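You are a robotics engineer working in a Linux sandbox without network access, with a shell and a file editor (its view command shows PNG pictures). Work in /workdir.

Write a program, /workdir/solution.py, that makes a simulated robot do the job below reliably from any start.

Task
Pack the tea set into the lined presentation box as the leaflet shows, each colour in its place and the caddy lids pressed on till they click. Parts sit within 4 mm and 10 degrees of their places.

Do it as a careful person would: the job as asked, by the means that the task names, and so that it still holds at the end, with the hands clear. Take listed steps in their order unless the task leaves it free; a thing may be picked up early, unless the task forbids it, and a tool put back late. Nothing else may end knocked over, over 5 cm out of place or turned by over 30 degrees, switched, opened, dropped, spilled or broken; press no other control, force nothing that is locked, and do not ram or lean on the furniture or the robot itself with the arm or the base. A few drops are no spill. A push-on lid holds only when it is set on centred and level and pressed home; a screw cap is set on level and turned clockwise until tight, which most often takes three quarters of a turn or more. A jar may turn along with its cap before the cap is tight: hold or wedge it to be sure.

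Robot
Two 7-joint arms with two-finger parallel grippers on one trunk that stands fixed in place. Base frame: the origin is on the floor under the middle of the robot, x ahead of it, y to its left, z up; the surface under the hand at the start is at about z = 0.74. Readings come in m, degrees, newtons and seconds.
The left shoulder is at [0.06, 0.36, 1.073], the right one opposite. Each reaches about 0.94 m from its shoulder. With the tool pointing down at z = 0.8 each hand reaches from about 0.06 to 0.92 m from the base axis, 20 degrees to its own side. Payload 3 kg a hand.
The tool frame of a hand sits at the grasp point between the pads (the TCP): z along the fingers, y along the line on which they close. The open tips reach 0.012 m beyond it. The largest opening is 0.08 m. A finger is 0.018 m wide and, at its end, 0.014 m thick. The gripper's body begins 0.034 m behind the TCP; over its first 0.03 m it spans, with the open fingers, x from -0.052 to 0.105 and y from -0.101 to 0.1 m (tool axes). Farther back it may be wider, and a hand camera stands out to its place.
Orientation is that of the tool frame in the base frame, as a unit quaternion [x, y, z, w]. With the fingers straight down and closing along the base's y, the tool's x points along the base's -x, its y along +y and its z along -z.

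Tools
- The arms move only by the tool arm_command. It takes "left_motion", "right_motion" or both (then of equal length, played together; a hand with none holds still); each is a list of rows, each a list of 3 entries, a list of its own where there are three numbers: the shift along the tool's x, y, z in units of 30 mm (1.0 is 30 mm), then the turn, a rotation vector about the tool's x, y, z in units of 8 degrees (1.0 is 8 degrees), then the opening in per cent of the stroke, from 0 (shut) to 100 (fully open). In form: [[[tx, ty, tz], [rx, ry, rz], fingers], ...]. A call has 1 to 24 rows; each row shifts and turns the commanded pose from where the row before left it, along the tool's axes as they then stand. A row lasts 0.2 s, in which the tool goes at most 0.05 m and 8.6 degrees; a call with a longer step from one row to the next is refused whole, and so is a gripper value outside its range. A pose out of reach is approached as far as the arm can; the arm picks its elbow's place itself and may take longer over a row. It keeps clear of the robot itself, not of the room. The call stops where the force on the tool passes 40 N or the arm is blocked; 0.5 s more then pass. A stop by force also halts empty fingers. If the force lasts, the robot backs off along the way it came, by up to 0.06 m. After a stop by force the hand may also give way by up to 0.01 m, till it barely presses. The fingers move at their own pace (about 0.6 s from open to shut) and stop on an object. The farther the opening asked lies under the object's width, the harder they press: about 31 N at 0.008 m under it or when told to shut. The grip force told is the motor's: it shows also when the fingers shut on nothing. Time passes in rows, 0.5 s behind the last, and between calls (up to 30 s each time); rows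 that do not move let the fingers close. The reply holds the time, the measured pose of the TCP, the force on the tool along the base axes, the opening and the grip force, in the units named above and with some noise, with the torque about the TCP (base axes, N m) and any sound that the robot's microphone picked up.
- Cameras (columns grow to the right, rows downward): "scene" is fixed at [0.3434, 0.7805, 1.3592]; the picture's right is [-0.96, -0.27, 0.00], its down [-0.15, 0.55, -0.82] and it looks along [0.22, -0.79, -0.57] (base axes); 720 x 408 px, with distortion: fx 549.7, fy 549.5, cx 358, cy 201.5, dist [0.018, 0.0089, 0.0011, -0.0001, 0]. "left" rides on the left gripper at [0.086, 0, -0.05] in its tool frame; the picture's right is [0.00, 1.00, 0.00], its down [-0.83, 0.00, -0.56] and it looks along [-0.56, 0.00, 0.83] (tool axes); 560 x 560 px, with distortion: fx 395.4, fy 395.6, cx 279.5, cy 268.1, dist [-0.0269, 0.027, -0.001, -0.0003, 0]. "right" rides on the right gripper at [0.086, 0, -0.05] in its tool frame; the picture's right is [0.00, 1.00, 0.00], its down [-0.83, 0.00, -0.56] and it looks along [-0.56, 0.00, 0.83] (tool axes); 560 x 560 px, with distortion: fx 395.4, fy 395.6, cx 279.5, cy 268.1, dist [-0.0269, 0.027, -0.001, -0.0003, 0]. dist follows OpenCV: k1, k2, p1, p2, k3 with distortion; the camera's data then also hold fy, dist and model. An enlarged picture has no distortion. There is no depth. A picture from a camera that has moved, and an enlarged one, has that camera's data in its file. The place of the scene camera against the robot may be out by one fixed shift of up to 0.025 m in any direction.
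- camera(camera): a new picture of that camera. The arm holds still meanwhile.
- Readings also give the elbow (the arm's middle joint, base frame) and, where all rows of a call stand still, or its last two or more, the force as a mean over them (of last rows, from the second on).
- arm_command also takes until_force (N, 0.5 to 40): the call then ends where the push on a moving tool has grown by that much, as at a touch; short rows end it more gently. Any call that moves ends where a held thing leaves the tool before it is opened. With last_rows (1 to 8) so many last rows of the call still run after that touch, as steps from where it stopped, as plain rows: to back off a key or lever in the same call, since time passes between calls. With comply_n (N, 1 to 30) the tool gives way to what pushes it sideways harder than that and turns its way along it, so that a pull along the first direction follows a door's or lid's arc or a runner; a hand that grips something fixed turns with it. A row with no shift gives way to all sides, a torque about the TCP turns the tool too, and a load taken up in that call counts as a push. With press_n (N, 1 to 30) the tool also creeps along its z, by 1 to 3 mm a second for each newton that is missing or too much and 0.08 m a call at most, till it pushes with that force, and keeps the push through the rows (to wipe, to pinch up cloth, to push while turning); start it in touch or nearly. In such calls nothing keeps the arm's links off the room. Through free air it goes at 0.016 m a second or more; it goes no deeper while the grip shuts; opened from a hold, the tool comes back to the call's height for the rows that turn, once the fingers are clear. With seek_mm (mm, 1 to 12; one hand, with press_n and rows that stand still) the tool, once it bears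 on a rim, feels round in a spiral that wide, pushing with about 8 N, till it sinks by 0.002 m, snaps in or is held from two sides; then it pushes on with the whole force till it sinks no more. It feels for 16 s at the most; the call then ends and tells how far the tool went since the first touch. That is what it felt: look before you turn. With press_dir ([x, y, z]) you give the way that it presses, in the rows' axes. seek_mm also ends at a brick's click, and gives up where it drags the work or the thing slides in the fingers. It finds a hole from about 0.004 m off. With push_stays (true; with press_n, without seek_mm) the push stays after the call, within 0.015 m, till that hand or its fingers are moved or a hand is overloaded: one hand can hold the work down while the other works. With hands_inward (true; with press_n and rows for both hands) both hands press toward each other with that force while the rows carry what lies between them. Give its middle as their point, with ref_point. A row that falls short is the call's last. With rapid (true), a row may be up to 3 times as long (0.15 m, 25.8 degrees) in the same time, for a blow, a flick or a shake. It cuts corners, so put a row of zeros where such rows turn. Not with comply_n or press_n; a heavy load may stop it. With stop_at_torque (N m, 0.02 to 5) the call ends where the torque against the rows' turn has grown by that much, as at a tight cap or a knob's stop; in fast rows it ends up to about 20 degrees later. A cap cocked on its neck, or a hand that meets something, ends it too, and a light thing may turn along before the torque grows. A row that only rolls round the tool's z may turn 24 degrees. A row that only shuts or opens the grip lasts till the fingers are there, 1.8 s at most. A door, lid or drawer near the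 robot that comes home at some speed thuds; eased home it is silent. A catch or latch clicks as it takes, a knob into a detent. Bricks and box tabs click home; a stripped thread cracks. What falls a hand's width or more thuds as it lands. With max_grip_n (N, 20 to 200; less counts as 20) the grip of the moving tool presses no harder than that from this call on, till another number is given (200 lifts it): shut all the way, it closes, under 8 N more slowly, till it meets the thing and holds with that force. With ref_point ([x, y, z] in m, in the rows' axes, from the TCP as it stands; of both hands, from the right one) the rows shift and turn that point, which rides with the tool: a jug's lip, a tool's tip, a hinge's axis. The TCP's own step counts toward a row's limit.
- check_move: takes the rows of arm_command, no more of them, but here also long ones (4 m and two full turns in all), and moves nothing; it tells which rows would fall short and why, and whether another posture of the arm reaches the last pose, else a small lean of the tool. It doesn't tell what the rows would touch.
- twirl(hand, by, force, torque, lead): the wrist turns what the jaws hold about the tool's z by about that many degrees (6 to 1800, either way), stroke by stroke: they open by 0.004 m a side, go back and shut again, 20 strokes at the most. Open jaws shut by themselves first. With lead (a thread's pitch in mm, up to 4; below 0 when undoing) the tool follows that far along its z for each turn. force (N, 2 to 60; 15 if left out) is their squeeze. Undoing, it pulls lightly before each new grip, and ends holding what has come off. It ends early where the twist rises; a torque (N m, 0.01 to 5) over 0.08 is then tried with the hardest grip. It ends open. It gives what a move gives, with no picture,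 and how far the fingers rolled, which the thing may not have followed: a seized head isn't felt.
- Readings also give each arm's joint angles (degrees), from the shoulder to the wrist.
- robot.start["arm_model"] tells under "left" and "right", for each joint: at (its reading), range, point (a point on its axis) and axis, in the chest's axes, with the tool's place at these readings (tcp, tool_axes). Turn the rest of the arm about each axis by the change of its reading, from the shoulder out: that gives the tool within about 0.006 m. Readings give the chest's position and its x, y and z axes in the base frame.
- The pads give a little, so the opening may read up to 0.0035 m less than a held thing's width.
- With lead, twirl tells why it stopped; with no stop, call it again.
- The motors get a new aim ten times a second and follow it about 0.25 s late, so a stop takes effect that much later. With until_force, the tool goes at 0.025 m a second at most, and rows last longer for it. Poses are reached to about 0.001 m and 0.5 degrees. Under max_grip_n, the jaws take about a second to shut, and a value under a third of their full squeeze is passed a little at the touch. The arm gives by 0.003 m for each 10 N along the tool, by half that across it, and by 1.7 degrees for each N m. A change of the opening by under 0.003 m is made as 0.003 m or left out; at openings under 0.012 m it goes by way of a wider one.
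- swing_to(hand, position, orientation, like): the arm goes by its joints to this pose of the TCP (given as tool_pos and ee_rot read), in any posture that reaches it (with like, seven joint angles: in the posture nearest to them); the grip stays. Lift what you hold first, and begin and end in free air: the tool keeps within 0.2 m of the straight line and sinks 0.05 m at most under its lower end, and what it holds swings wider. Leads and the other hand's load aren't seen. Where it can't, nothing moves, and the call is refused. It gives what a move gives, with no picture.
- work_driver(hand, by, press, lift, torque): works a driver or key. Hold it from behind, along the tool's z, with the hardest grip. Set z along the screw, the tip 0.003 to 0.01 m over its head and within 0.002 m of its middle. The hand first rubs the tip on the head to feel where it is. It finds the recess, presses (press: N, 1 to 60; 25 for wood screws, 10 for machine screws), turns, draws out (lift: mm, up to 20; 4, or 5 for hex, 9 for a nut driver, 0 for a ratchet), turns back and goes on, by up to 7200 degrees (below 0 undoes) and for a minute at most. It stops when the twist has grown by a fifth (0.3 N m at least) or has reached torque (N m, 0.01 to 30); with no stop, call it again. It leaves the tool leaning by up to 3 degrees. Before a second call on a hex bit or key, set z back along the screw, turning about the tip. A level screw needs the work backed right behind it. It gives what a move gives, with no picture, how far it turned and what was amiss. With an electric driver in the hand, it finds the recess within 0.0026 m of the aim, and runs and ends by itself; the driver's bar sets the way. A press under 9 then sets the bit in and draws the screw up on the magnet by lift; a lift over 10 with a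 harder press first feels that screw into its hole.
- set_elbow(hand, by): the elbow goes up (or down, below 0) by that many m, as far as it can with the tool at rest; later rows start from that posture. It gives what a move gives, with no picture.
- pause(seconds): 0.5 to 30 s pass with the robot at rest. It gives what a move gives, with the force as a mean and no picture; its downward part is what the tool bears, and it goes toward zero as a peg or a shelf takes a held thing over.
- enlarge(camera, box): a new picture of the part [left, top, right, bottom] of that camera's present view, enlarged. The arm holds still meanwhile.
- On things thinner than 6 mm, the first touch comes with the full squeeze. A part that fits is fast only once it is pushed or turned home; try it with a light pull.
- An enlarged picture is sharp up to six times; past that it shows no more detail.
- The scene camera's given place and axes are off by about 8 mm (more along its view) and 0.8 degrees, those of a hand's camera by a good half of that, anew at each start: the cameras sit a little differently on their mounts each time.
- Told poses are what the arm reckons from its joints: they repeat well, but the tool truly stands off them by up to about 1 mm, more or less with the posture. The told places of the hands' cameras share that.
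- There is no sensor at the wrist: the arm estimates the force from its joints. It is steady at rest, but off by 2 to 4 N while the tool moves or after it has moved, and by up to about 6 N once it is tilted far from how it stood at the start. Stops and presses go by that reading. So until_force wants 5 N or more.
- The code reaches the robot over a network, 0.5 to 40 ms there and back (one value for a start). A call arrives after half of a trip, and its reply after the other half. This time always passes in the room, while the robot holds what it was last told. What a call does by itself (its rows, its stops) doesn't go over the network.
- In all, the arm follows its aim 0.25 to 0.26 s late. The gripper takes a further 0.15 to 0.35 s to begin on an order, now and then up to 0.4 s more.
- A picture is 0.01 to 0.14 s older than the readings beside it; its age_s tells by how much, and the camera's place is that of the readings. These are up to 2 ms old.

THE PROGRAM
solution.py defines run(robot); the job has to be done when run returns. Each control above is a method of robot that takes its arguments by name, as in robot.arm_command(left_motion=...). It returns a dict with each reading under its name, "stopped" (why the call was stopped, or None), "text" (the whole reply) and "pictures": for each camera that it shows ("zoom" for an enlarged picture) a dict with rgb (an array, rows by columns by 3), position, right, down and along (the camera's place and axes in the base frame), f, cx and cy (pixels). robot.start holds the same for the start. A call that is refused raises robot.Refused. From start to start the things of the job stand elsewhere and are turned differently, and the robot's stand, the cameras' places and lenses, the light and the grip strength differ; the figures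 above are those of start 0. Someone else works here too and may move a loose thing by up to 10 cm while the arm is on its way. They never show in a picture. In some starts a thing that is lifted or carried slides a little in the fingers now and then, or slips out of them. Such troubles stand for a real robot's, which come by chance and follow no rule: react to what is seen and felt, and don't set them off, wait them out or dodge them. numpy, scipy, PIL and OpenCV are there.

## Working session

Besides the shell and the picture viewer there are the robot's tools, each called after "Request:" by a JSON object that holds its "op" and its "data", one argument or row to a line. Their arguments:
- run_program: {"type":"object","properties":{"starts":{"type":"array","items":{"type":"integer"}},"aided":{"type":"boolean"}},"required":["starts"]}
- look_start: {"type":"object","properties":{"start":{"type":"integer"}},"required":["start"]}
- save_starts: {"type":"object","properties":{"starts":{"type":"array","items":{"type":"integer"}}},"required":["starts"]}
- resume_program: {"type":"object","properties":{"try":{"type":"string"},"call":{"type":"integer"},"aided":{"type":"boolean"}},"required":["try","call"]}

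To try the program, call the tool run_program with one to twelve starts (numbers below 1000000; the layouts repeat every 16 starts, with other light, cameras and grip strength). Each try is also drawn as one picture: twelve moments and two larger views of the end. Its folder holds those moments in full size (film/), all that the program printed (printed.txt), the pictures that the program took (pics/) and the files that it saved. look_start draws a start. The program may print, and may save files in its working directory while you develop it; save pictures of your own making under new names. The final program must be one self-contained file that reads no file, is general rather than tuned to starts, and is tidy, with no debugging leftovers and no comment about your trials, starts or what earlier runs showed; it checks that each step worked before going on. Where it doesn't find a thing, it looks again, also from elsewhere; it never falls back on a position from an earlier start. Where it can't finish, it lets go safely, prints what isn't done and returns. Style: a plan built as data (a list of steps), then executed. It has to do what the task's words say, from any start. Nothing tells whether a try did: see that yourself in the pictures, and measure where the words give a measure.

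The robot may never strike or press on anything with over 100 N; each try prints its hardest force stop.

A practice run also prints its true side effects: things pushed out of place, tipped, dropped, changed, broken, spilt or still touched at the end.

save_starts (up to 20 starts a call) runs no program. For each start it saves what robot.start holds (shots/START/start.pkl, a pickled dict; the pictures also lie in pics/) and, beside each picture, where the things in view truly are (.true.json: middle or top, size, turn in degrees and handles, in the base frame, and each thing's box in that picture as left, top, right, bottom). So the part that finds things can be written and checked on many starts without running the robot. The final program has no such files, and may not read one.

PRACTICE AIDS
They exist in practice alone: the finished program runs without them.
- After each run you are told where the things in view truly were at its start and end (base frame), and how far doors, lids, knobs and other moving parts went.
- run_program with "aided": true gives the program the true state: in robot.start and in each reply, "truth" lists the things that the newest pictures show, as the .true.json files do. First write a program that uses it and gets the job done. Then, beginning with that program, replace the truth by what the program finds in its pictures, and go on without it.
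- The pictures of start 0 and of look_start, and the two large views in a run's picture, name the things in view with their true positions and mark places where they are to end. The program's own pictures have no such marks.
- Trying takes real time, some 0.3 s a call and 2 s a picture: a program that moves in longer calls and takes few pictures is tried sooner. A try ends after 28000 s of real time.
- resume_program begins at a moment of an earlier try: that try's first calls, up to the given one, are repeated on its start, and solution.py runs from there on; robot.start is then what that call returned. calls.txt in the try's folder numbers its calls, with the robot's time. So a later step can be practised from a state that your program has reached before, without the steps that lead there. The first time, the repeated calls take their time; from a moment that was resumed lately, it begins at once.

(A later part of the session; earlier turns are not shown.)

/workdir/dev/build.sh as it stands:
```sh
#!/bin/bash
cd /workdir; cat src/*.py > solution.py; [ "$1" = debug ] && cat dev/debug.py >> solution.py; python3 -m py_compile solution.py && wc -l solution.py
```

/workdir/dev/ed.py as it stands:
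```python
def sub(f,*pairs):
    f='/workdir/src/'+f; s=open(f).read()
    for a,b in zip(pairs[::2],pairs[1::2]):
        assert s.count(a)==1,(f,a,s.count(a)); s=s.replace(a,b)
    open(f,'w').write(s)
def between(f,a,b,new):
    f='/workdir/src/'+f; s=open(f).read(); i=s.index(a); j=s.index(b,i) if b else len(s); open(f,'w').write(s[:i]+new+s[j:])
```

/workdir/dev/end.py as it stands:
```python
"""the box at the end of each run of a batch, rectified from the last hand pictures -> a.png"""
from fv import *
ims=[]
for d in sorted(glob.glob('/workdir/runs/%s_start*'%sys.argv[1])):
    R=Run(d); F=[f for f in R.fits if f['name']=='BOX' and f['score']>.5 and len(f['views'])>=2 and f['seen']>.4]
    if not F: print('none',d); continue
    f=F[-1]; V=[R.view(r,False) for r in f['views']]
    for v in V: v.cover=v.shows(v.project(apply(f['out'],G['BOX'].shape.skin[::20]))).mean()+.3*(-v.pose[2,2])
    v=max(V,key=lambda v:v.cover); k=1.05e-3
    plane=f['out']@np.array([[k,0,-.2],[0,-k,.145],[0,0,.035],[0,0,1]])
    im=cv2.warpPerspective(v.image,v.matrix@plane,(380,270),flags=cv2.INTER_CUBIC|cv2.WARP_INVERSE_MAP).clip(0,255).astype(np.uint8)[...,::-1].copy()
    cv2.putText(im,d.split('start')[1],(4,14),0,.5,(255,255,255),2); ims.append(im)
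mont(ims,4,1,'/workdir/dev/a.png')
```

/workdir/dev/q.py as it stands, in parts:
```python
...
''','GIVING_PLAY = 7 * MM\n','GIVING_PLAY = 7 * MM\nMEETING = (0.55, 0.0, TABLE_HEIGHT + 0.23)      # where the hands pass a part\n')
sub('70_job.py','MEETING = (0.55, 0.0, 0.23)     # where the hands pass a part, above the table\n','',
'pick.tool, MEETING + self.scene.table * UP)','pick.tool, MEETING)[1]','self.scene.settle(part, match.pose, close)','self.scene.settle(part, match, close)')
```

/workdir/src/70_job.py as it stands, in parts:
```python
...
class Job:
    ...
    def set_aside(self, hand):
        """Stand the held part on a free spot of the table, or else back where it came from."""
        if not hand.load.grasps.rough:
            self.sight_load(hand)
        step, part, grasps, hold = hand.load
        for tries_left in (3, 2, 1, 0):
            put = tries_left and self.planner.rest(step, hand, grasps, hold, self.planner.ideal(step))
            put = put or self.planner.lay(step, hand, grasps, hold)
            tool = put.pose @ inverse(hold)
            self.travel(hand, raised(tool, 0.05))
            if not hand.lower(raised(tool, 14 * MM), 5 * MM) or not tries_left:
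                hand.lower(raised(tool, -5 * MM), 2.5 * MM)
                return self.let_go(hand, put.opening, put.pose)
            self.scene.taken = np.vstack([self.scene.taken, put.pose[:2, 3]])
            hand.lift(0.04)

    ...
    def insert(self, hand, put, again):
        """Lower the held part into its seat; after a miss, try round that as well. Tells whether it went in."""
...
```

```bash
cd /workdir && python3 - <<'E'
import sys; sys.path.insert(0,'dev')
from ed import *
sub('70_job.py','        step, part, grasps, hold = hand.load\n        for tries_left','        step, _, grasps, hold = hand.load\n        for tries_left')
E
dev/build.sh debug; cd dev;  export OMP_NUM_THREADS=1 OPENBLAS_NUM_THREADS=1; cat p3.py | head -5; timeout 500 python3 p3.py 0 023_start68 2>&1 | tail -n 4 | cut -c1-200
```

```text
2488 solution.py
"""offline whole-job planner + router on surveyed runs: p3.py verbosity run..."""
from ov import *
import time, t10
G=load('60'); globals().update(G)
class FH(Hand):
  strainer    r RELAY 8.9(put 0.8) pick [180 -27   0] w58 c30 0.3s
  pot lid     l seat  12.8(put 6.6) pick [-189  -33    0] w10 c0 [to c-14 0.1s] [carry c-14 0.0s] 0.7s
  green caddy r seat  6.9(put 2.9) pick [ 30 -14   0] w46 c-0 [to c1 RND 1.5s] [carry c-0 RND 0.7s] 0.6s
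  scoop       r seat  10.3(put 6.7) pick [86 21  0] w16 c30 0.6s
```

Request:
{"op": "run_program", "data": {
  "starts": [124,125,126,127,128,129,130,131,132,133,134,135]
}}

```text
start 124: the program ran to its end; ended at 663 s after 348 calls; force stops 0; side effects: none; picture: runs/036_start124/film.png
truly, at the start (base frame, m): lined presentation box middle [0.63, 0.0, 0.759], turned -90.0 degrees; tasting cup middle [0.502, 0.267, 0.754], turned -40.0 degrees; tasting cup middle [0.459, 0.074, 0.754], turned -174.0 degrees; tasting cup middle [0.944, 0.287, 0.754], turned 158.0 degrees; tasting cup middle [0.589, 0.321, 0.754], turned 36.0 degrees; tasting cup middle [0.584, 0.231, 0.754], turned -118.0 degrees; tasting cup middle [0.672, 0.234, 0.754], turned 77.0 degrees; little teapot middle [0.794, 0.202, 0.765], turned -93.0 degrees; little teapot lid middle [0.812, 0.119, 0.754], turned -175.0 degrees; sharing pitcher middle [0.785, -0.147, 0.764], turned 99.0 degrees; tea strainer middle [0.796, -0.004, 0.75], turned 80.0 degrees; sample caddy middle [0.42, -0.01, 0.765], turned 52.0 degrees; sample caddy middle [0.411, -0.317, 0.765], turned -62.0 degrees; cup coaster middle [0.656, -0.267, 0.772], turned -104.0 degrees; cup coaster middle [0.65, -0.292, 0.772], turned -104.0 degrees; cup coaster middle [0.644, -0.316, 0.772], turned -104.0 degrees
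truly, at the end (base frame, m): lined presentation box middle [0.63, 0.0, 0.759], turned -90.0 degrees; tasting cup middle [0.618, 0.128, 0.764], turned -130.0 degrees; tasting cup middle [0.618, 0.063, 0.764], turned 175.0 degrees; tasting cup middle [0.618, -0.001, 0.764], turned -97.0 degrees; tasting cup middle [0.557, 0.127, 0.764], turned -3.0 degrees; tasting cup middle [0.556, 0.063, 0.764], turned -124.0 degrees; tasting cup middle [0.556, -0.001, 0.764], turned 62.0 degrees; little teapot middle [0.695, 0.033, 0.776], turned -92.0 degrees; little teapot lid middle [0.695, 0.026, 0.805], turned -91.0 degrees; sharing pitcher middle [0.694, -0.062, 0.774], turned -180.0 degrees; tea strainer middle [0.694, -0.063, 0.796], turned 59.0 degrees; sample caddy middle [0.695, 0.131, 0.775], turned 71.0 degrees; sample caddy middle [0.695, -0.132, 0.775], turned -41.0 degrees; cup coaster middle [0.623, -0.085, 0.777], turned -90.0 degrees; cup coaster middle [0.622, -0.137, 0.777], turned -90.0 degrees; cup coaster middle [0.622, -0.062, 0.777], turned -90.0 degrees
the green caddy is not where it was
The tea set is packed.

start 125: the program ran to its end; ended at 619 s after 323 calls; force stops 0; side effects: none; picture: runs/036_start125/film.png
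truly, at the start (base frame, m): lined presentation box middle [0.63, 0.0, 0.759], turned -90.0 degrees; tasting cup middle [0.531, 0.317, 0.754], turned -15.0 degrees; tasting cup middle [0.44, 0.133, 0.754], turned -175.0 degrees; tasting cup middle [0.66, 0.293, 0.754], turned -127.0 degrees; tasting cup middle [0.381, 0.228, 0.754], turned 55.0 degrees; tasting cup middle [0.698, 0.212, 0.754], turned 99.0 degrees; tasting cup middle [0.538, 0.219, 0.754], turned 116.0 degrees; little teapot middle [0.79, 0.31, 0.765], turned -21.0 degrees; little teapot lid middle [0.801, 0.046, 0.754], turned 112.0 degrees; sharing pitcher middle [0.783, 0.199, 0.764], turned -1.0 degrees; tea strainer middle [0.797, -0.065, 0.75], turned 87.0 degrees; sample caddy middle [0.384, -0.065, 0.765], turned -12.0 degrees; sample caddy middle [0.468, -0.127, 0.765], turned 175.0 degrees; cup coaster middle [0.614, -0.203, 0.772], turned -84.0 degrees; cup coaster middle [0.617, -0.228, 0.772], turned -84.0 degrees; cup coaster middle [0.62, -0.253, 0.772], turned -84.0 degrees
truly, at the end (base frame, m): lined presentation box middle [0.63, 0.0, 0.759], turned -90.0 degrees; tasting cup middle [0.618, 0.129, 0.764], turned 65.0 degrees; tasting cup middle [0.619, 0.065, 0.764], turned 175.0 degrees; tasting cup middle [0.619, 0.001, 0.764], turned -118.0 degrees; tasting cup middle [0.556, 0.129, 0.764], turned -165.0 degrees; tasting cup middle [0.556, 0.065, 0.764], turned 60.0 degrees; tasting cup middle [0.556, 0.0, 0.764], turned 86.0 degrees; little teapot middle [0.694, 0.035, 0.775], turned -90.0 degrees; little teapot lid middle [0.695, 0.028, 0.804], turned -91.0 degrees; sharing pitcher middle [0.695, -0.062, 0.774], turned 179.0 degrees; tea strainer middle [0.695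, -0.061, 0.796], turned 87.0 degrees; sample caddy middle [0.694, 0.132, 0.775], turned 19.0 degrees; sample caddy middle [0.695, -0.131, 0.775], turned 114.0 degrees; cup coaster middle [0.622, -0.062, 0.777], turned -90.0 degrees; cup coaster middle [0.622, -0.137, 0.777], turned -90.0 degrees; cup coaster middle [0.622, -0.111, 0.777], turned -90.0 degrees
The tea set is packed.

start 126: the program ran to its end; ended at 673 s after 333 calls; force stops 1, the hardest at 40 N; side effects: none; picture: runs/036_start126/film.png
truly, at the start (base frame, m): lined presentation box middle [0.629, -0.042, 0.759], turned -88.0 degrees; tasting cup middle [0.9, 0.225, 0.754], turned -108.0 degrees; tasting cup middle [0.455, 0.079, 0.754], turned 102.0 degrees; tasting cup middle [0.382, 0.257, 0.754], turned 27.0 degrees; tasting cup middle [0.571, 0.178, 0.754], turned -89.0 degrees; tasting cup middle [0.655, 0.178, 0.754], turned 142.0 degrees; tasting cup middle [0.374, 0.127, 0.754], turned -45.0 degrees; little teapot middle [0.76, 0.236, 0.765], turned -28.0 degrees; little teapot lid middle [0.644, 0.253, 0.754], turned -17.0 degrees; sharing pitcher middle [0.797, 0.009, 0.764], turned 179.0 degrees; tea strainer middle [0.79, -0.107, 0.75], turned 90.0 degrees; sample caddy middle [0.574, -0.333, 0.765], turned 112.0 degrees; sample caddy middle [0.496, -0.321, 0.765], turned -62.0 degrees; cup coaster middle [0.735, -0.304, 0.772], turned -92.0 degrees; cup coaster middle [0.734, -0.329, 0.772], turned -92.0 degrees; cup coaster middle [0.734, -0.354, 0.772], turned -92.0 degrees
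truly, at the end (base frame, m): lined presentation box middle [0.629, -0.042, 0.759], turned -88.0 degrees; tasting cup middle [0.612, 0.084, 0.764], turned 144.0 degrees; tasting cup middle [0.615, 0.02, 0.764], turned 129.0 degrees; tasting cup middle [0.617, -0.043, 0.764], turned 19.0 degrees; tasting cup middle [0.551, 0.083, 0.764], turned -67.0 degrees; tasting cup middle [0.553, 0.02, 0.764], turned 169.0 degrees; tasting cup middle [0.555, -0.044, 0.764], turned -93.0 degrees; little teapot middle [0.691, -0.006, 0.775], turned -88.0 degrees; little teapot lid middle [0.691, -0.013, 0.804], turned -88.0 degrees; sharing pitcher middle [0.694, -0.103, 0.774], turned -179.0 degrees; tea strainer middle [0.694, -0.102, 0.796], turned 91.0 degrees; sample caddy middle [0.689, 0.091, 0.775], turned 174.0 degrees; sample caddy middle [0.697, -0.171, 0.775], turned -62.0 degrees; cup coaster middle [0.623, -0.105, 0.777], turned -88.0 degrees; cup coaster middle [0.625, -0.18, 0.777], turned -88.0 degrees; cup coaster middle [0.623, -0.129, 0.777], turned 92.0 degrees
The tea set is packed.

start 127: the program ran to its end; ended at 720 s after 356 calls; force stops 0; side effects: none; picture: runs/036_start127/film.png
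truly, at the start (base frame, m): lined presentation box middle [0.63, -0.05, 0.759], turned -90.0 degrees; tasting cup middle [0.52, 0.255, 0.754], turned -37.0 degrees; tasting cup middle [0.445, 0.001, 0.754], turned 127.0 degrees; tasting cup middle [0.708, 0.245, 0.754], turned 90.0 degrees; tasting cup middle [0.426, 0.1, 0.754], turned 50.0 degrees; tasting cup middle [0.703, 0.173, 0.754], turned 95.0 degrees; tasting cup middle [0.619, 0.173, 0.754], turned 112.0 degrees; little teapot middle [0.787, 0.204, 0.765], turned -99.0 degrees; little teapot lid middle [0.886, 0.231, 0.754], turned 45.0 degrees; sharing pitcher middle [0.787, 0.053, 0.764], turned -168.0 degrees; tea strainer middle [0.858, -0.325, 0.75], turned 93.0 degrees; sample caddy middle [0.453, -0.324, 0.765], turned -19.0 degrees; sample caddy middle [0.47, -0.254, 0.765], turned 82.0 degrees; cup coaster middle [0.714, -0.271, 0.772], turned -98.0 degrees; cup coaster middle [0.711, -0.296, 0.772], turned -98.0 degrees; cup coaster middle [0.707, -0.321, 0.772], turned -98.0 degrees
truly, at the end (base frame, m): lined presentation box middle [0.63, -0.05, 0.759], turned -90.0 degrees; tasting cup middle [0.619, 0.078, 0.764], turned -56.0 degrees; tasting cup middle [0.618, 0.013, 0.764], turned -3.0 degrees; tasting cup middle [0.618, -0.051, 0.764], turned 90.0 degrees; tasting cup middle [0.556, 0.078, 0.764], turned 10.0 degrees; tasting cup middle [0.554, 0.014, 0.764], turned 139.0 degrees; tasting cup middle [0.554, -0.049, 0.764], turned 141.0 degrees; little teapot middle [0.694, -0.016, 0.775], turned -91.0 degrees; little teapot lid middle [0.694, -0.022, 0.804], turned -90.0 degrees; sharing pitcher middle [0.694, -0.112, 0.774], turned 179.0 degrees; tea strainer middle [0.695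, -0.112, 0.796], turned 99.0 degrees; sample caddy middle [0.695, 0.08, 0.775], turned 71.0 degrees; sample caddy middle [0.694, -0.182, 0.775], turned 81.0 degrees; cup coaster middle [0.623, -0.188, 0.777], turned -90.0 degrees; cup coaster middle [0.622, -0.137, 0.777], turned -90.0 degrees; cup coaster middle [0.623, -0.112, 0.777], turned -90.0 degrees
the teapot slipped out of the fingers
The tea set is packed.

start 128: the program ran to its end; ended at 748 s after 383 calls; force stops 0; side effects: none; picture: runs/036_start128/film.png
truly, at the start (base frame, m): lined presentation box middle [0.685, 0.054, 0.759], turned -89.0 degrees; tasting cup middle [0.455, 0.055, 0.754], turned -105.0 degrees; tasting cup middle [0.586, 0.305, 0.754], turned 178.0 degrees; tasting cup middle [0.669, 0.343, 0.754], turned 99.0 degrees; tasting cup middle [0.427, 0.256, 0.754], turned 124.0 degrees; tasting cup middle [0.764, 0.277, 0.754], turned 84.0 degrees; tasting cup middle [0.528, -0.057, 0.754], turned 177.0 degrees; little teapot middle [0.863, 0.345, 0.765], turned -167.0 degrees; little teapot lid middle [0.846, 0.233, 0.754], turned 108.0 degrees; sharing pitcher middle [0.844, 0.126, 0.764], turned -174.0 degrees; tea strainer middle [0.85, 0.01, 0.75], turned 90.0 degrees; sample caddy middle [0.477, -0.299, 0.765], turned -88.0 degrees; sample caddy middle [0.553, -0.298, 0.765], turned 145.0 degrees; cup coaster middle [0.75, -0.174, 0.772], turned -80.0 degrees; cup coaster middle [0.755, -0.199, 0.772], turned -80.0 degrees; cup coaster middle [0.759, -0.223, 0.772], turned -80.0 degrees
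truly, at the end (base frame, m): lined presentation box middle [0.685, 0.054, 0.759], turned -89.0 degrees; tasting cup middle [0.67, 0.182, 0.764], turned 165.0 degrees; tasting cup middle [0.672, 0.117, 0.764], turned 170.0 degrees; tasting cup middle [0.673, 0.053, 0.764], turned 99.0 degrees; tasting cup middle [0.609, 0.18, 0.764], turned -116.0 degrees; tasting cup middle [0.61, 0.116, 0.764], turned 69.0 degrees; tasting cup middle [0.61, 0.053, 0.764], turned -177.0 degrees; little teapot middle [0.75, 0.089, 0.776], turned -90.0 degrees; little teapot lid middle [0.749, 0.082, 0.805], turned -91.0 degrees; sharing pitcher middle [0.751, -0.007, 0.774], turned -179.0 degrees; tea strainer middle [0.751, -0.007, 0.796], turned -8.0 degrees; sample caddy middle [0.746, 0.186, 0.775], turned -27.0 degrees; sample caddy middle [0.752, -0.075, 0.775], turned 86.0 degrees; cup coaster middle [0.679, -0.008, 0.777], turned -89.0 degrees; cup coaster middle [0.68, -0.058, 0.777], turned -89.0 degrees; cup coaster middle [0.68, -0.084, 0.777], turned -89.0 degrees
the green cup is not where it was
The tea set is packed.

start 129: the program ran to its end; ended at 669 s after 344 calls; force stops 0; side effects: none; picture: runs/036_start129/film.png
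truly, at the start (base frame, m): lined presentation box middle [0.691, 0.044, 0.759], turned -90.0 degrees; tasting cup middle [0.522, 0.086, 0.754], turned 163.0 degrees; tasting cup middle [0.499, 0.341, 0.754], turned -54.0 degrees; tasting cup middle [0.704, 0.351, 0.754], turned 114.0 degrees; tasting cup middle [0.462, 0.185, 0.754], turned -92.0 degrees; tasting cup middle [0.786, 0.267, 0.754], turned -27.0 degrees; tasting cup middle [0.489, -0.053, 0.754], turned -126.0 degrees; little teapot middle [0.901, 0.339, 0.765], turned 135.0 degrees; little teapot lid middle [0.573, 0.297, 0.754], turned -94.0 degrees; sharing pitcher middle [0.847, 0.149, 0.764], turned 173.0 degrees; tea strainer middle [0.905, -0.248, 0.75], turned 47.0 degrees; sample caddy middle [0.618, -0.22, 0.765], turned -75.0 degrees; sample caddy middle [0.474, -0.277, 0.765], turned -169.0 degrees; cup coaster middle [0.768, -0.222, 0.772], turned -102.0 degrees; cup coaster middle [0.763, -0.246, 0.772], turned -102.0 degrees; cup coaster middle [0.758, -0.271, 0.772], turned -102.0 degrees
truly, at the end (base frame, m): lined presentation box middle [0.691, 0.044, 0.759], turned -90.0 degrees; tasting cup middle [0.681, 0.172, 0.764], turned -108.0 degrees; tasting cup middle [0.679, 0.109, 0.764], turned -65.0 degrees; tasting cup middle [0.68, 0.045, 0.764], turned 123.0 degrees; tasting cup middle [0.619, 0.172, 0.764], turned -133.0 degrees; tasting cup middle [0.618, 0.109, 0.764], turned -33.0 degrees; tasting cup middle [0.617, 0.045, 0.764], turned -136.0 degrees; little teapot middle [0.756, 0.079, 0.775], turned -90.0 degrees; little teapot lid middle [0.756, 0.073, 0.804], turned -90.0 degrees; sharing pitcher middle [0.755, -0.018, 0.774], turned 179.0 degrees; tea strainer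 middle [0.756, -0.018, 0.796], turned 63.0 degrees; sample caddy middle [0.756, 0.175, 0.775], turned -95.0 degrees; sample caddy middle [0.755, -0.086, 0.775], turned -109.0 degrees; cup coaster middle [0.683, -0.018, 0.777], turned -90.0 degrees; cup coaster middle [0.682, -0.067, 0.777], turned -90.0 degrees; cup coaster middle [0.683, -0.043, 0.777], turned 90.0 degrees
the teapot did not go in
The tea set is packed.

start 130: the program ran to its end; ended at 729 s after 372 calls; force stops 0; side effects: none; picture: runs/036_start130/film.png
truly, at the start (base frame, m): lined presentation box middle [0.68, 0.05, 0.759], turned -90.0 degrees; tasting cup middle [0.689, 0.34, 0.754], turned 94.0 degrees; tasting cup middle [0.505, 0.305, 0.754], turned -113.0 degrees; tasting cup middle [0.775, 0.286, 0.754], turned -105.0 degrees; tasting cup middle [0.518, 0.079, 0.754], turned -142.0 degrees; tasting cup middle [0.415, 0.091, 0.754], turned 156.0 degrees; tasting cup middle [0.695, 0.263, 0.754], turned 92.0 degrees; little teapot middle [0.906, 0.369, 0.765], turned -5.0 degrees; little teapot lid middle [0.631, 0.278, 0.754], turned -13.0 degrees; sharing pitcher middle [0.843, 0.132, 0.764], turned -179.0 degrees; tea strainer middle [0.839, -0.003, 0.75], turned 94.0 degrees; sample caddy middle [0.655, -0.185, 0.765], turned -140.0 degrees; sample caddy middle [0.635, -0.279, 0.765], turned 103.0 degrees; cup coaster middle [0.748, -0.202, 0.772], turned -83.0 degrees; cup coaster middle [0.751, -0.227, 0.772], turned -83.0 degrees; cup coaster middle [0.754, -0.251, 0.772], turned -83.0 degrees
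truly, at the end (base frame, m): lined presentation box middle [0.68, 0.05, 0.759], turned -90.0 degrees; tasting cup middle [0.668, 0.178, 0.764], turned 104.0 degrees; tasting cup middle [0.667, 0.114, 0.764], turned -124.0 degrees; tasting cup middle [0.668, 0.05, 0.764], turned -105.0 degrees; tasting cup middle [0.606, 0.177, 0.764], turned 78.0 degrees; tasting cup middle [0.606, 0.114, 0.764], turned 151.0 degrees; tasting cup middle [0.607, 0.05, 0.764], turned 97.0 degrees; little teapot middle [0.745, 0.084, 0.775], turned -90.0 degrees; little teapot lid middle [0.744, 0.079, 0.804], turned -88.0 degrees; sharing pitcher middle [0.744, -0.012, 0.774], turned -180.0 degrees; tea strainer middle [0.745, -0.012, 0.796], turned 15.0 degrees; sample caddy middle [0.745, 0.181, 0.775], turned -55.0 degrees; sample caddy middle [0.745, -0.081, 0.775], turned 72.0 degrees; cup coaster middle [0.672, -0.086, 0.777], turned -90.0 degrees; cup coaster middle [0.672, -0.012, 0.777], turned -90.0 degrees; cup coaster middle [0.672, -0.036, 0.777], turned 90.0 degrees
the black cup is not where it was
The tea set is packed.

start 131: the program ran to its end; ended at 725 s after 363 calls; force stops 0; side effects: none; picture: runs/036_start131/film.png
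truly, at the start (base frame, m): lined presentation box middle [0.669, -0.047, 0.759], turned -87.0 degrees; tasting cup middle [0.424, 0.235, 0.754], turned 58.0 degrees; tasting cup middle [0.457, -0.072, 0.754], turned 173.0 degrees; tasting cup middle [0.574, 0.202, 0.754], turned -26.0 degrees; tasting cup middle [0.655, 0.27, 0.754], turned -70.0 degrees; tasting cup middle [0.748, 0.218, 0.754], turned 89.0 degrees; tasting cup middle [0.674, 0.188, 0.754], turned -155.0 degrees; little teapot middle [0.937, 0.239, 0.765], turned -105.0 degrees; little teapot lid middle [0.791, 0.284, 0.754], turned 109.0 degrees; sharing pitcher middle [0.846, -0.185, 0.764], turned 89.0 degrees; tea strainer middle [0.846, -0.087, 0.75], turned 88.0 degrees; sample caddy middle [0.612, -0.327, 0.765], turned -88.0 degrees; sample caddy middle [0.427, -0.235, 0.765], turned 52.0 degrees; cup coaster middle [0.779, -0.283, 0.772], turned -82.0 degrees; cup coaster middle [0.783, -0.307, 0.772], turned -82.0 degrees; cup coaster middle [0.786, -0.332, 0.772], turned -82.0 degrees
truly, at the end (base frame, m): lined presentation box middle [0.669, -0.046, 0.759], turned -87.0 degrees; tasting cup middle [0.651, 0.081, 0.764], turned -44.0 degrees; tasting cup middle [0.654, 0.016, 0.764], turned 151.0 degrees; tasting cup middle [0.657, -0.047, 0.764], turned -26.0 degrees; tasting cup middle [0.589, 0.077, 0.764], turned -108.0 degrees; tasting cup middle [0.592, 0.013, 0.764], turned 87.0 degrees; tasting cup middle [0.596, -0.051, 0.764], turned -66.0 degrees; little teapot middle [0.731, -0.009, 0.775], turned -86.0 degrees; little teapot lid middle [0.733, -0.015, 0.804], turned -89.0 degrees; sharing pitcher middle [0.736, -0.105, 0.774], turned -178.0 degrees; tea strainer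 middle [0.736, -0.105, 0.796], turned 90.0 degrees; sample caddy middle [0.727, 0.088, 0.775], turned -30.0 degrees; sample caddy middle [0.74, -0.175, 0.775], turned 120.0 degrees; cup coaster middle [0.667, -0.158, 0.777], turned -87.0 degrees; cup coaster middle [0.666, -0.134, 0.777], turned 93.0 degrees; cup coaster middle [0.665, -0.109, 0.777], turned -87.0 degrees
the teapot is not where it was
The tea set is packed.

start 132: the program ran to its end; ended at 817 s after 416 calls; force stops 0; side effects: none; picture: runs/036_start132/film.png
truly, at the start (base frame, m): lined presentation box middle [0.68, 0.05, 0.759], turned -90.0 degrees; tasting cup middle [0.646, 0.36, 0.754], turned 33.0 degrees; tasting cup middle [0.432, 0.247, 0.754], turned -170.0 degrees; tasting cup middle [0.732, 0.35, 0.754], turned -136.0 degrees; tasting cup middle [0.522, 0.269, 0.754], turned 161.0 degrees; tasting cup middle [0.838, 0.199, 0.754], turned 70.0 degrees; tasting cup middle [0.457, 0.082, 0.754], turned -158.0 degrees; little teapot middle [0.834, 0.305, 0.765], turned -75.0 degrees; little teapot lid middle [0.939, 0.351, 0.754], turned -95.0 degrees; sharing pitcher middle [0.845, 0.097, 0.764], turned 7.0 degrees; tea strainer middle [0.84, -0.009, 0.75], turned 99.0 degrees; sample caddy middle [0.7, -0.244, 0.765], turned -176.0 degrees; sample caddy middle [0.81, -0.315, 0.765], turned 179.0 degrees; cup coaster middle [0.781, -0.171, 0.772], turned -87.0 degrees; cup coaster middle [0.782, -0.196, 0.772], turned -87.0 degrees; cup coaster middle [0.784, -0.221, 0.772], turned -87.0 degrees
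truly, at the end (base frame, m): lined presentation box middle [0.68, 0.05, 0.759], turned -90.0 degrees; tasting cup middle [0.668, 0.178, 0.764], turned 113.0 degrees; tasting cup middle [0.669, 0.114, 0.764], turned -155.0 degrees; tasting cup middle [0.669, 0.05, 0.764], turned -137.0 degrees; tasting cup middle [0.606, 0.178, 0.764], turned 121.0 degrees; tasting cup middle [0.606, 0.114, 0.764], turned 54.0 degrees; tasting cup middle [0.605, 0.051, 0.764], turned -148.0 degrees; little teapot middle [0.746, 0.085, 0.776], turned -90.0 degrees; little teapot lid middle [0.745, 0.077, 0.805], turned -91.0 degrees; sharing pitcher middle [0.745, -0.012, 0.774], turned 179.0 degrees; tea strainer middle [0.745, -0.011, 0.796], turned -1.0 degrees; sample caddy middle [0.744, 0.18, 0.775], turned -116.0 degrees; sample caddy middle [0.744, -0.08, 0.775], turned -166.0 degrees; cup coaster middle [0.672, -0.012, 0.777], turned -90.0 degrees; cup coaster middle [0.672, -0.087, 0.777], turned -90.0 degrees; cup coaster middle [0.672, -0.061, 0.777], turned -90.0 degrees
the red lid could not be gripped
the scoop did not go in
The tea set is packed.

start 133: the program ran to its end; ended at 687 s after 356 calls; force stops 0; side effects: none; picture: runs/036_start133/film.png
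truly, at the start (base frame, m): lined presentation box middle [0.63, 0.0, 0.759], turned -90.0 degrees; tasting cup middle [0.631, 0.303, 0.754], turned -153.0 degrees; tasting cup middle [0.704, 0.211, 0.754], turned 93.0 degrees; tasting cup middle [0.536, 0.266, 0.754], turned -164.0 degrees; tasting cup middle [0.864, 0.298, 0.754], turned 134.0 degrees; little teapot middle [0.73, 0.307, 0.765], turned -61.0 degrees; little teapot lid middle [0.785, 0.093, 0.754], turned -92.0 degrees; sharing pitcher middle [0.799, 0.034, 0.764], turned 179.0 degrees; tea strainer middle [0.794, -0.141, 0.75], turned 77.0 degrees; sample caddy middle [0.406, -0.151, 0.765], turned 160.0 degrees; sample caddy middle [0.437, -0.074, 0.765], turned -118.0 degrees; cup coaster middle [0.708, -0.235, 0.772], turned -95.0 degrees; cup coaster middle [0.706, -0.26, 0.772], turned -95.0 degrees; cup coaster middle [0.704, -0.284, 0.772], turned -95.0 degrees; cup coaster middle [0.702, -0.309, 0.772], turned -95.0 degrees; bamboo tea scoop middle [0.556, -0.24, 0.75], turned -67.0 degrees
truly, at the end (base frame, m): lined presentation box middle [0.63, 0.0, 0.759], turned -90.0 degrees; tasting cup middle [0.619, 0.128, 0.764], turned -39.0 degrees; tasting cup middle [0.618, 0.063, 0.764], turned -168.0 degrees; tasting cup middle [0.618, 0.0, 0.764], turned 52.0 degrees; tasting cup middle [0.557, 0.128, 0.764], turned 156.0 degrees; tasting cup middle [0.556, 0.064, 0.764], turned 118.0 degrees; tasting cup middle [0.558, 0.0, 0.764], turned -172.0 degrees; little teapot middle [0.695, 0.037, 0.775], turned -92.0 degrees; little teapot lid middle [0.695, 0.028, 0.804], turned -91.0 degrees; sharing pitcher middle [0.695, -0.062, 0.774], turned 180.0 degrees; tea strainer middle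 [0.695, -0.061, 0.796], turned 62.0 degrees; sample caddy middle [0.694, 0.132, 0.775], turned -159.0 degrees; sample caddy middle [0.694, -0.13, 0.775], turned -179.0 degrees; cup coaster middle [0.622, -0.061, 0.777], turned -90.0 degrees; cup coaster middle [0.623, -0.112, 0.777], turned -90.0 degrees; cup coaster middle [0.622, -0.137, 0.777], turned -90.0 degrees
the red caddy slipped out of the fingers
The tea set is packed.

start 134: the program ran to its end; ended at 641 s after 326 calls; force stops 0; side effects: none; picture: runs/036_start134/film.png
truly, at the start (base frame, m): lined presentation box middle [0.517, -0.06, 0.759], turned 170.0 degrees; tasting cup middle [0.673, 0.186, 0.754], turned 179.0 degrees; tasting cup middle [0.598, 0.149, 0.754], turned -173.0 degrees; tasting cup middle [0.593, 0.222, 0.754], turned 165.0 degrees; tasting cup middle [0.78, -0.038, 0.754], turned -92.0 degrees; little teapot middle [0.847, 0.235, 0.765], turned 55.0 degrees; little teapot lid middle [0.818, 0.042, 0.754], turned 76.0 degrees; sharing pitcher middle [0.77, 0.134, 0.764], turned -12.0 degrees; tea strainer middle [0.85, -0.09, 0.75], turned 90.0 degrees; sample caddy middle [0.545, -0.308, 0.765], turned 124.0 degrees; sample caddy middle [0.931, -0.357, 0.765], turned 51.0 degrees; cup coaster middle [0.815, -0.262, 0.772], turned -112.0 degrees; cup coaster middle [0.805, -0.285, 0.772], turned -112.0 degrees; cup coaster middle [0.796, -0.309, 0.772], turned -112.0 degrees; cup coaster middle [0.787, -0.332, 0.772], turned -112.0 degrees; bamboo tea scoop middle [0.736, -0.4, 0.75], turned -19.0 degrees
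truly, at the end (base frame, m): lined presentation box middle [0.517, -0.06, 0.759], turned 170.0 degrees; tasting cup middle [0.645, -0.073, 0.764], turned 87.0 degrees; tasting cup middle [0.582, -0.06, 0.764], turned 176.0 degrees; tasting cup middle [0.52, -0.05, 0.764], turned -15.0 degrees; tasting cup middle [0.656, -0.01, 0.764], turned -125.0 degrees; tasting cup middle [0.594, 0.001, 0.764], turned -47.0 degrees; tasting cup middle [0.53, 0.012, 0.764], turned -12.0 degrees; little teapot middle [0.539, -0.13, 0.775], turned 169.0 degrees; little teapot lid middle [0.533, -0.128, 0.805], turned 170.0 degrees; sharing pitcher middle [0.445, -0.112, 0.774], turned 78.0 degrees; tea strainer middle [0.444, -0.112, 0.796], turned -110.0 degrees; sample caddy middle [0.634, -0.147, 0.775], turned 124.0 degrees; sample caddy middle [0.376, -0.1, 0.775], turned -97.0 degrees; cup coaster middle [0.384, -0.028, 0.777], turned 170.0 degrees; cup coaster middle [0.458, -0.041, 0.777], turned -10.0 degrees; cup coaster middle [0.433, -0.037, 0.777], turned 169.0 degrees
The tea set is packed.

start 135: the program ran to its end; ended at 688 s after 348 calls; force stops 0; side effects: none; picture: runs/036_start135/film.png
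truly, at the start (base frame, m): lined presentation box middle [0.632, -0.1, 0.759], turned -90.0 degrees; tasting cup middle [0.333, 0.086, 0.754], turned 46.0 degrees; tasting cup middle [0.586, 0.146, 0.754], turned -45.0 degrees; tasting cup middle [0.404, -0.011, 0.754], turned 11.0 degrees; tasting cup middle [0.475, 0.111, 0.754], turned 180.0 degrees; tasting cup middle [0.696, 0.122, 0.754], turned 116.0 degrees; tasting cup middle [0.46, -0.09, 0.754], turned -24.0 degrees; little teapot middle [0.837, 0.189, 0.765], turned 51.0 degrees; little teapot lid middle [0.782, 0.056, 0.754], turned -159.0 degrees; sharing pitcher middle [0.797, -0.03, 0.764], turned -73.0 degrees; tea strainer middle [0.465, -0.251, 0.75], turned 18.0 degrees; sample caddy middle [0.526, -0.386, 0.765], turned 170.0 degrees; sample caddy middle [0.391, -0.366, 0.765], turned -73.0 degrees; cup coaster middle [0.663, -0.31, 0.772], turned -81.0 degrees; cup coaster middle [0.667, -0.334, 0.772], turned -81.0 degrees; cup coaster middle [0.671, -0.359, 0.772], turned -81.0 degrees
truly, at the end (base frame, m): lined presentation box middle [0.632, -0.1, 0.759], turned -90.0 degrees; tasting cup middle [0.619, 0.029, 0.764], turned 96.0 degrees; tasting cup middle [0.62, -0.036, 0.764], turned -9.0 degrees; tasting cup middle [0.62, -0.099, 0.764], turned 22.0 degrees; tasting cup middle [0.558, 0.028, 0.764], turned 141.0 degrees; tasting cup middle [0.558, -0.037, 0.764], turned 87.0 degrees; tasting cup middle [0.558, -0.1, 0.764], turned -29.0 degrees; little teapot middle [0.697, -0.064, 0.776], turned -90.0 degrees; little teapot lid middle [0.696, -0.071, 0.805], turned -91.0 degrees; sharing pitcher middle [0.696, -0.162, 0.774], turned 179.0 degrees; tea strainer middle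 [0.697, -0.161, 0.796], turned 18.0 degrees; sample caddy middle [0.695, 0.032, 0.775], turned -130.0 degrees; sample caddy middle [0.697, -0.229, 0.775], turned -52.0 degrees; cup coaster middle [0.625, -0.161, 0.777], turned -90.0 degrees; cup coaster middle [0.625, -0.237, 0.777], turned -90.0 degrees; cup coaster middle [0.625, -0.212, 0.777], turned -90.0 degrees
the strainer could not be gripped
The tea set is packed.
```

```bash
cd /workdir; ls; cat dev/sum.sh; cat dev/lg.sh; export OMP_NUM_THREADS=1 OPENBLAS_NUM_THREADS=1; python3 dev/end.py 036; ls runs | tail -15
```

```text
__pycache__
dev
pics
runs
shots
solution.py
src
src_bak_c10
src_bak_c11
src_bak_c13
src_bak_c14
start0
#!/bin/bash
# summary of debug runs
for r in "$@"; do echo "== $r"; grep "DROP\|FOUND\|TIDY\|righting\|TROUBLE\|TEXT\|RELAY\|EARLY\|END\|REFUSED\|Traceback\|Error\|STOCK.*lost \['" /workdir/runs/$r/log.txt | grep -v "heard: snap$\|final\|out of reach, approached as far as the arm can: row 1$" | cut -c1-${W:-170} | head -${N:-25}; done
#!/bin/bash
# lg.sh run from to [grep -v pattern]
awk -v a=$2 -v b=$3 '$1>=a && $1<=b' /workdir/runs/$1/log.txt | grep -v "seat price\|${4:-zzzz}" | sed 's/ q $//; s/  */ /g; s/, /,/g; s/r\[-*0.0,-*0.0,-*0.0\]//' | cut -c1-${W:-170}
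035_start121
035_start122
035_start123
036_start124
036_start125
036_start126
036_start127
036_start128
036_start129
036_start130
036_start131
036_start132
036_start133
036_start134
036_start135
```

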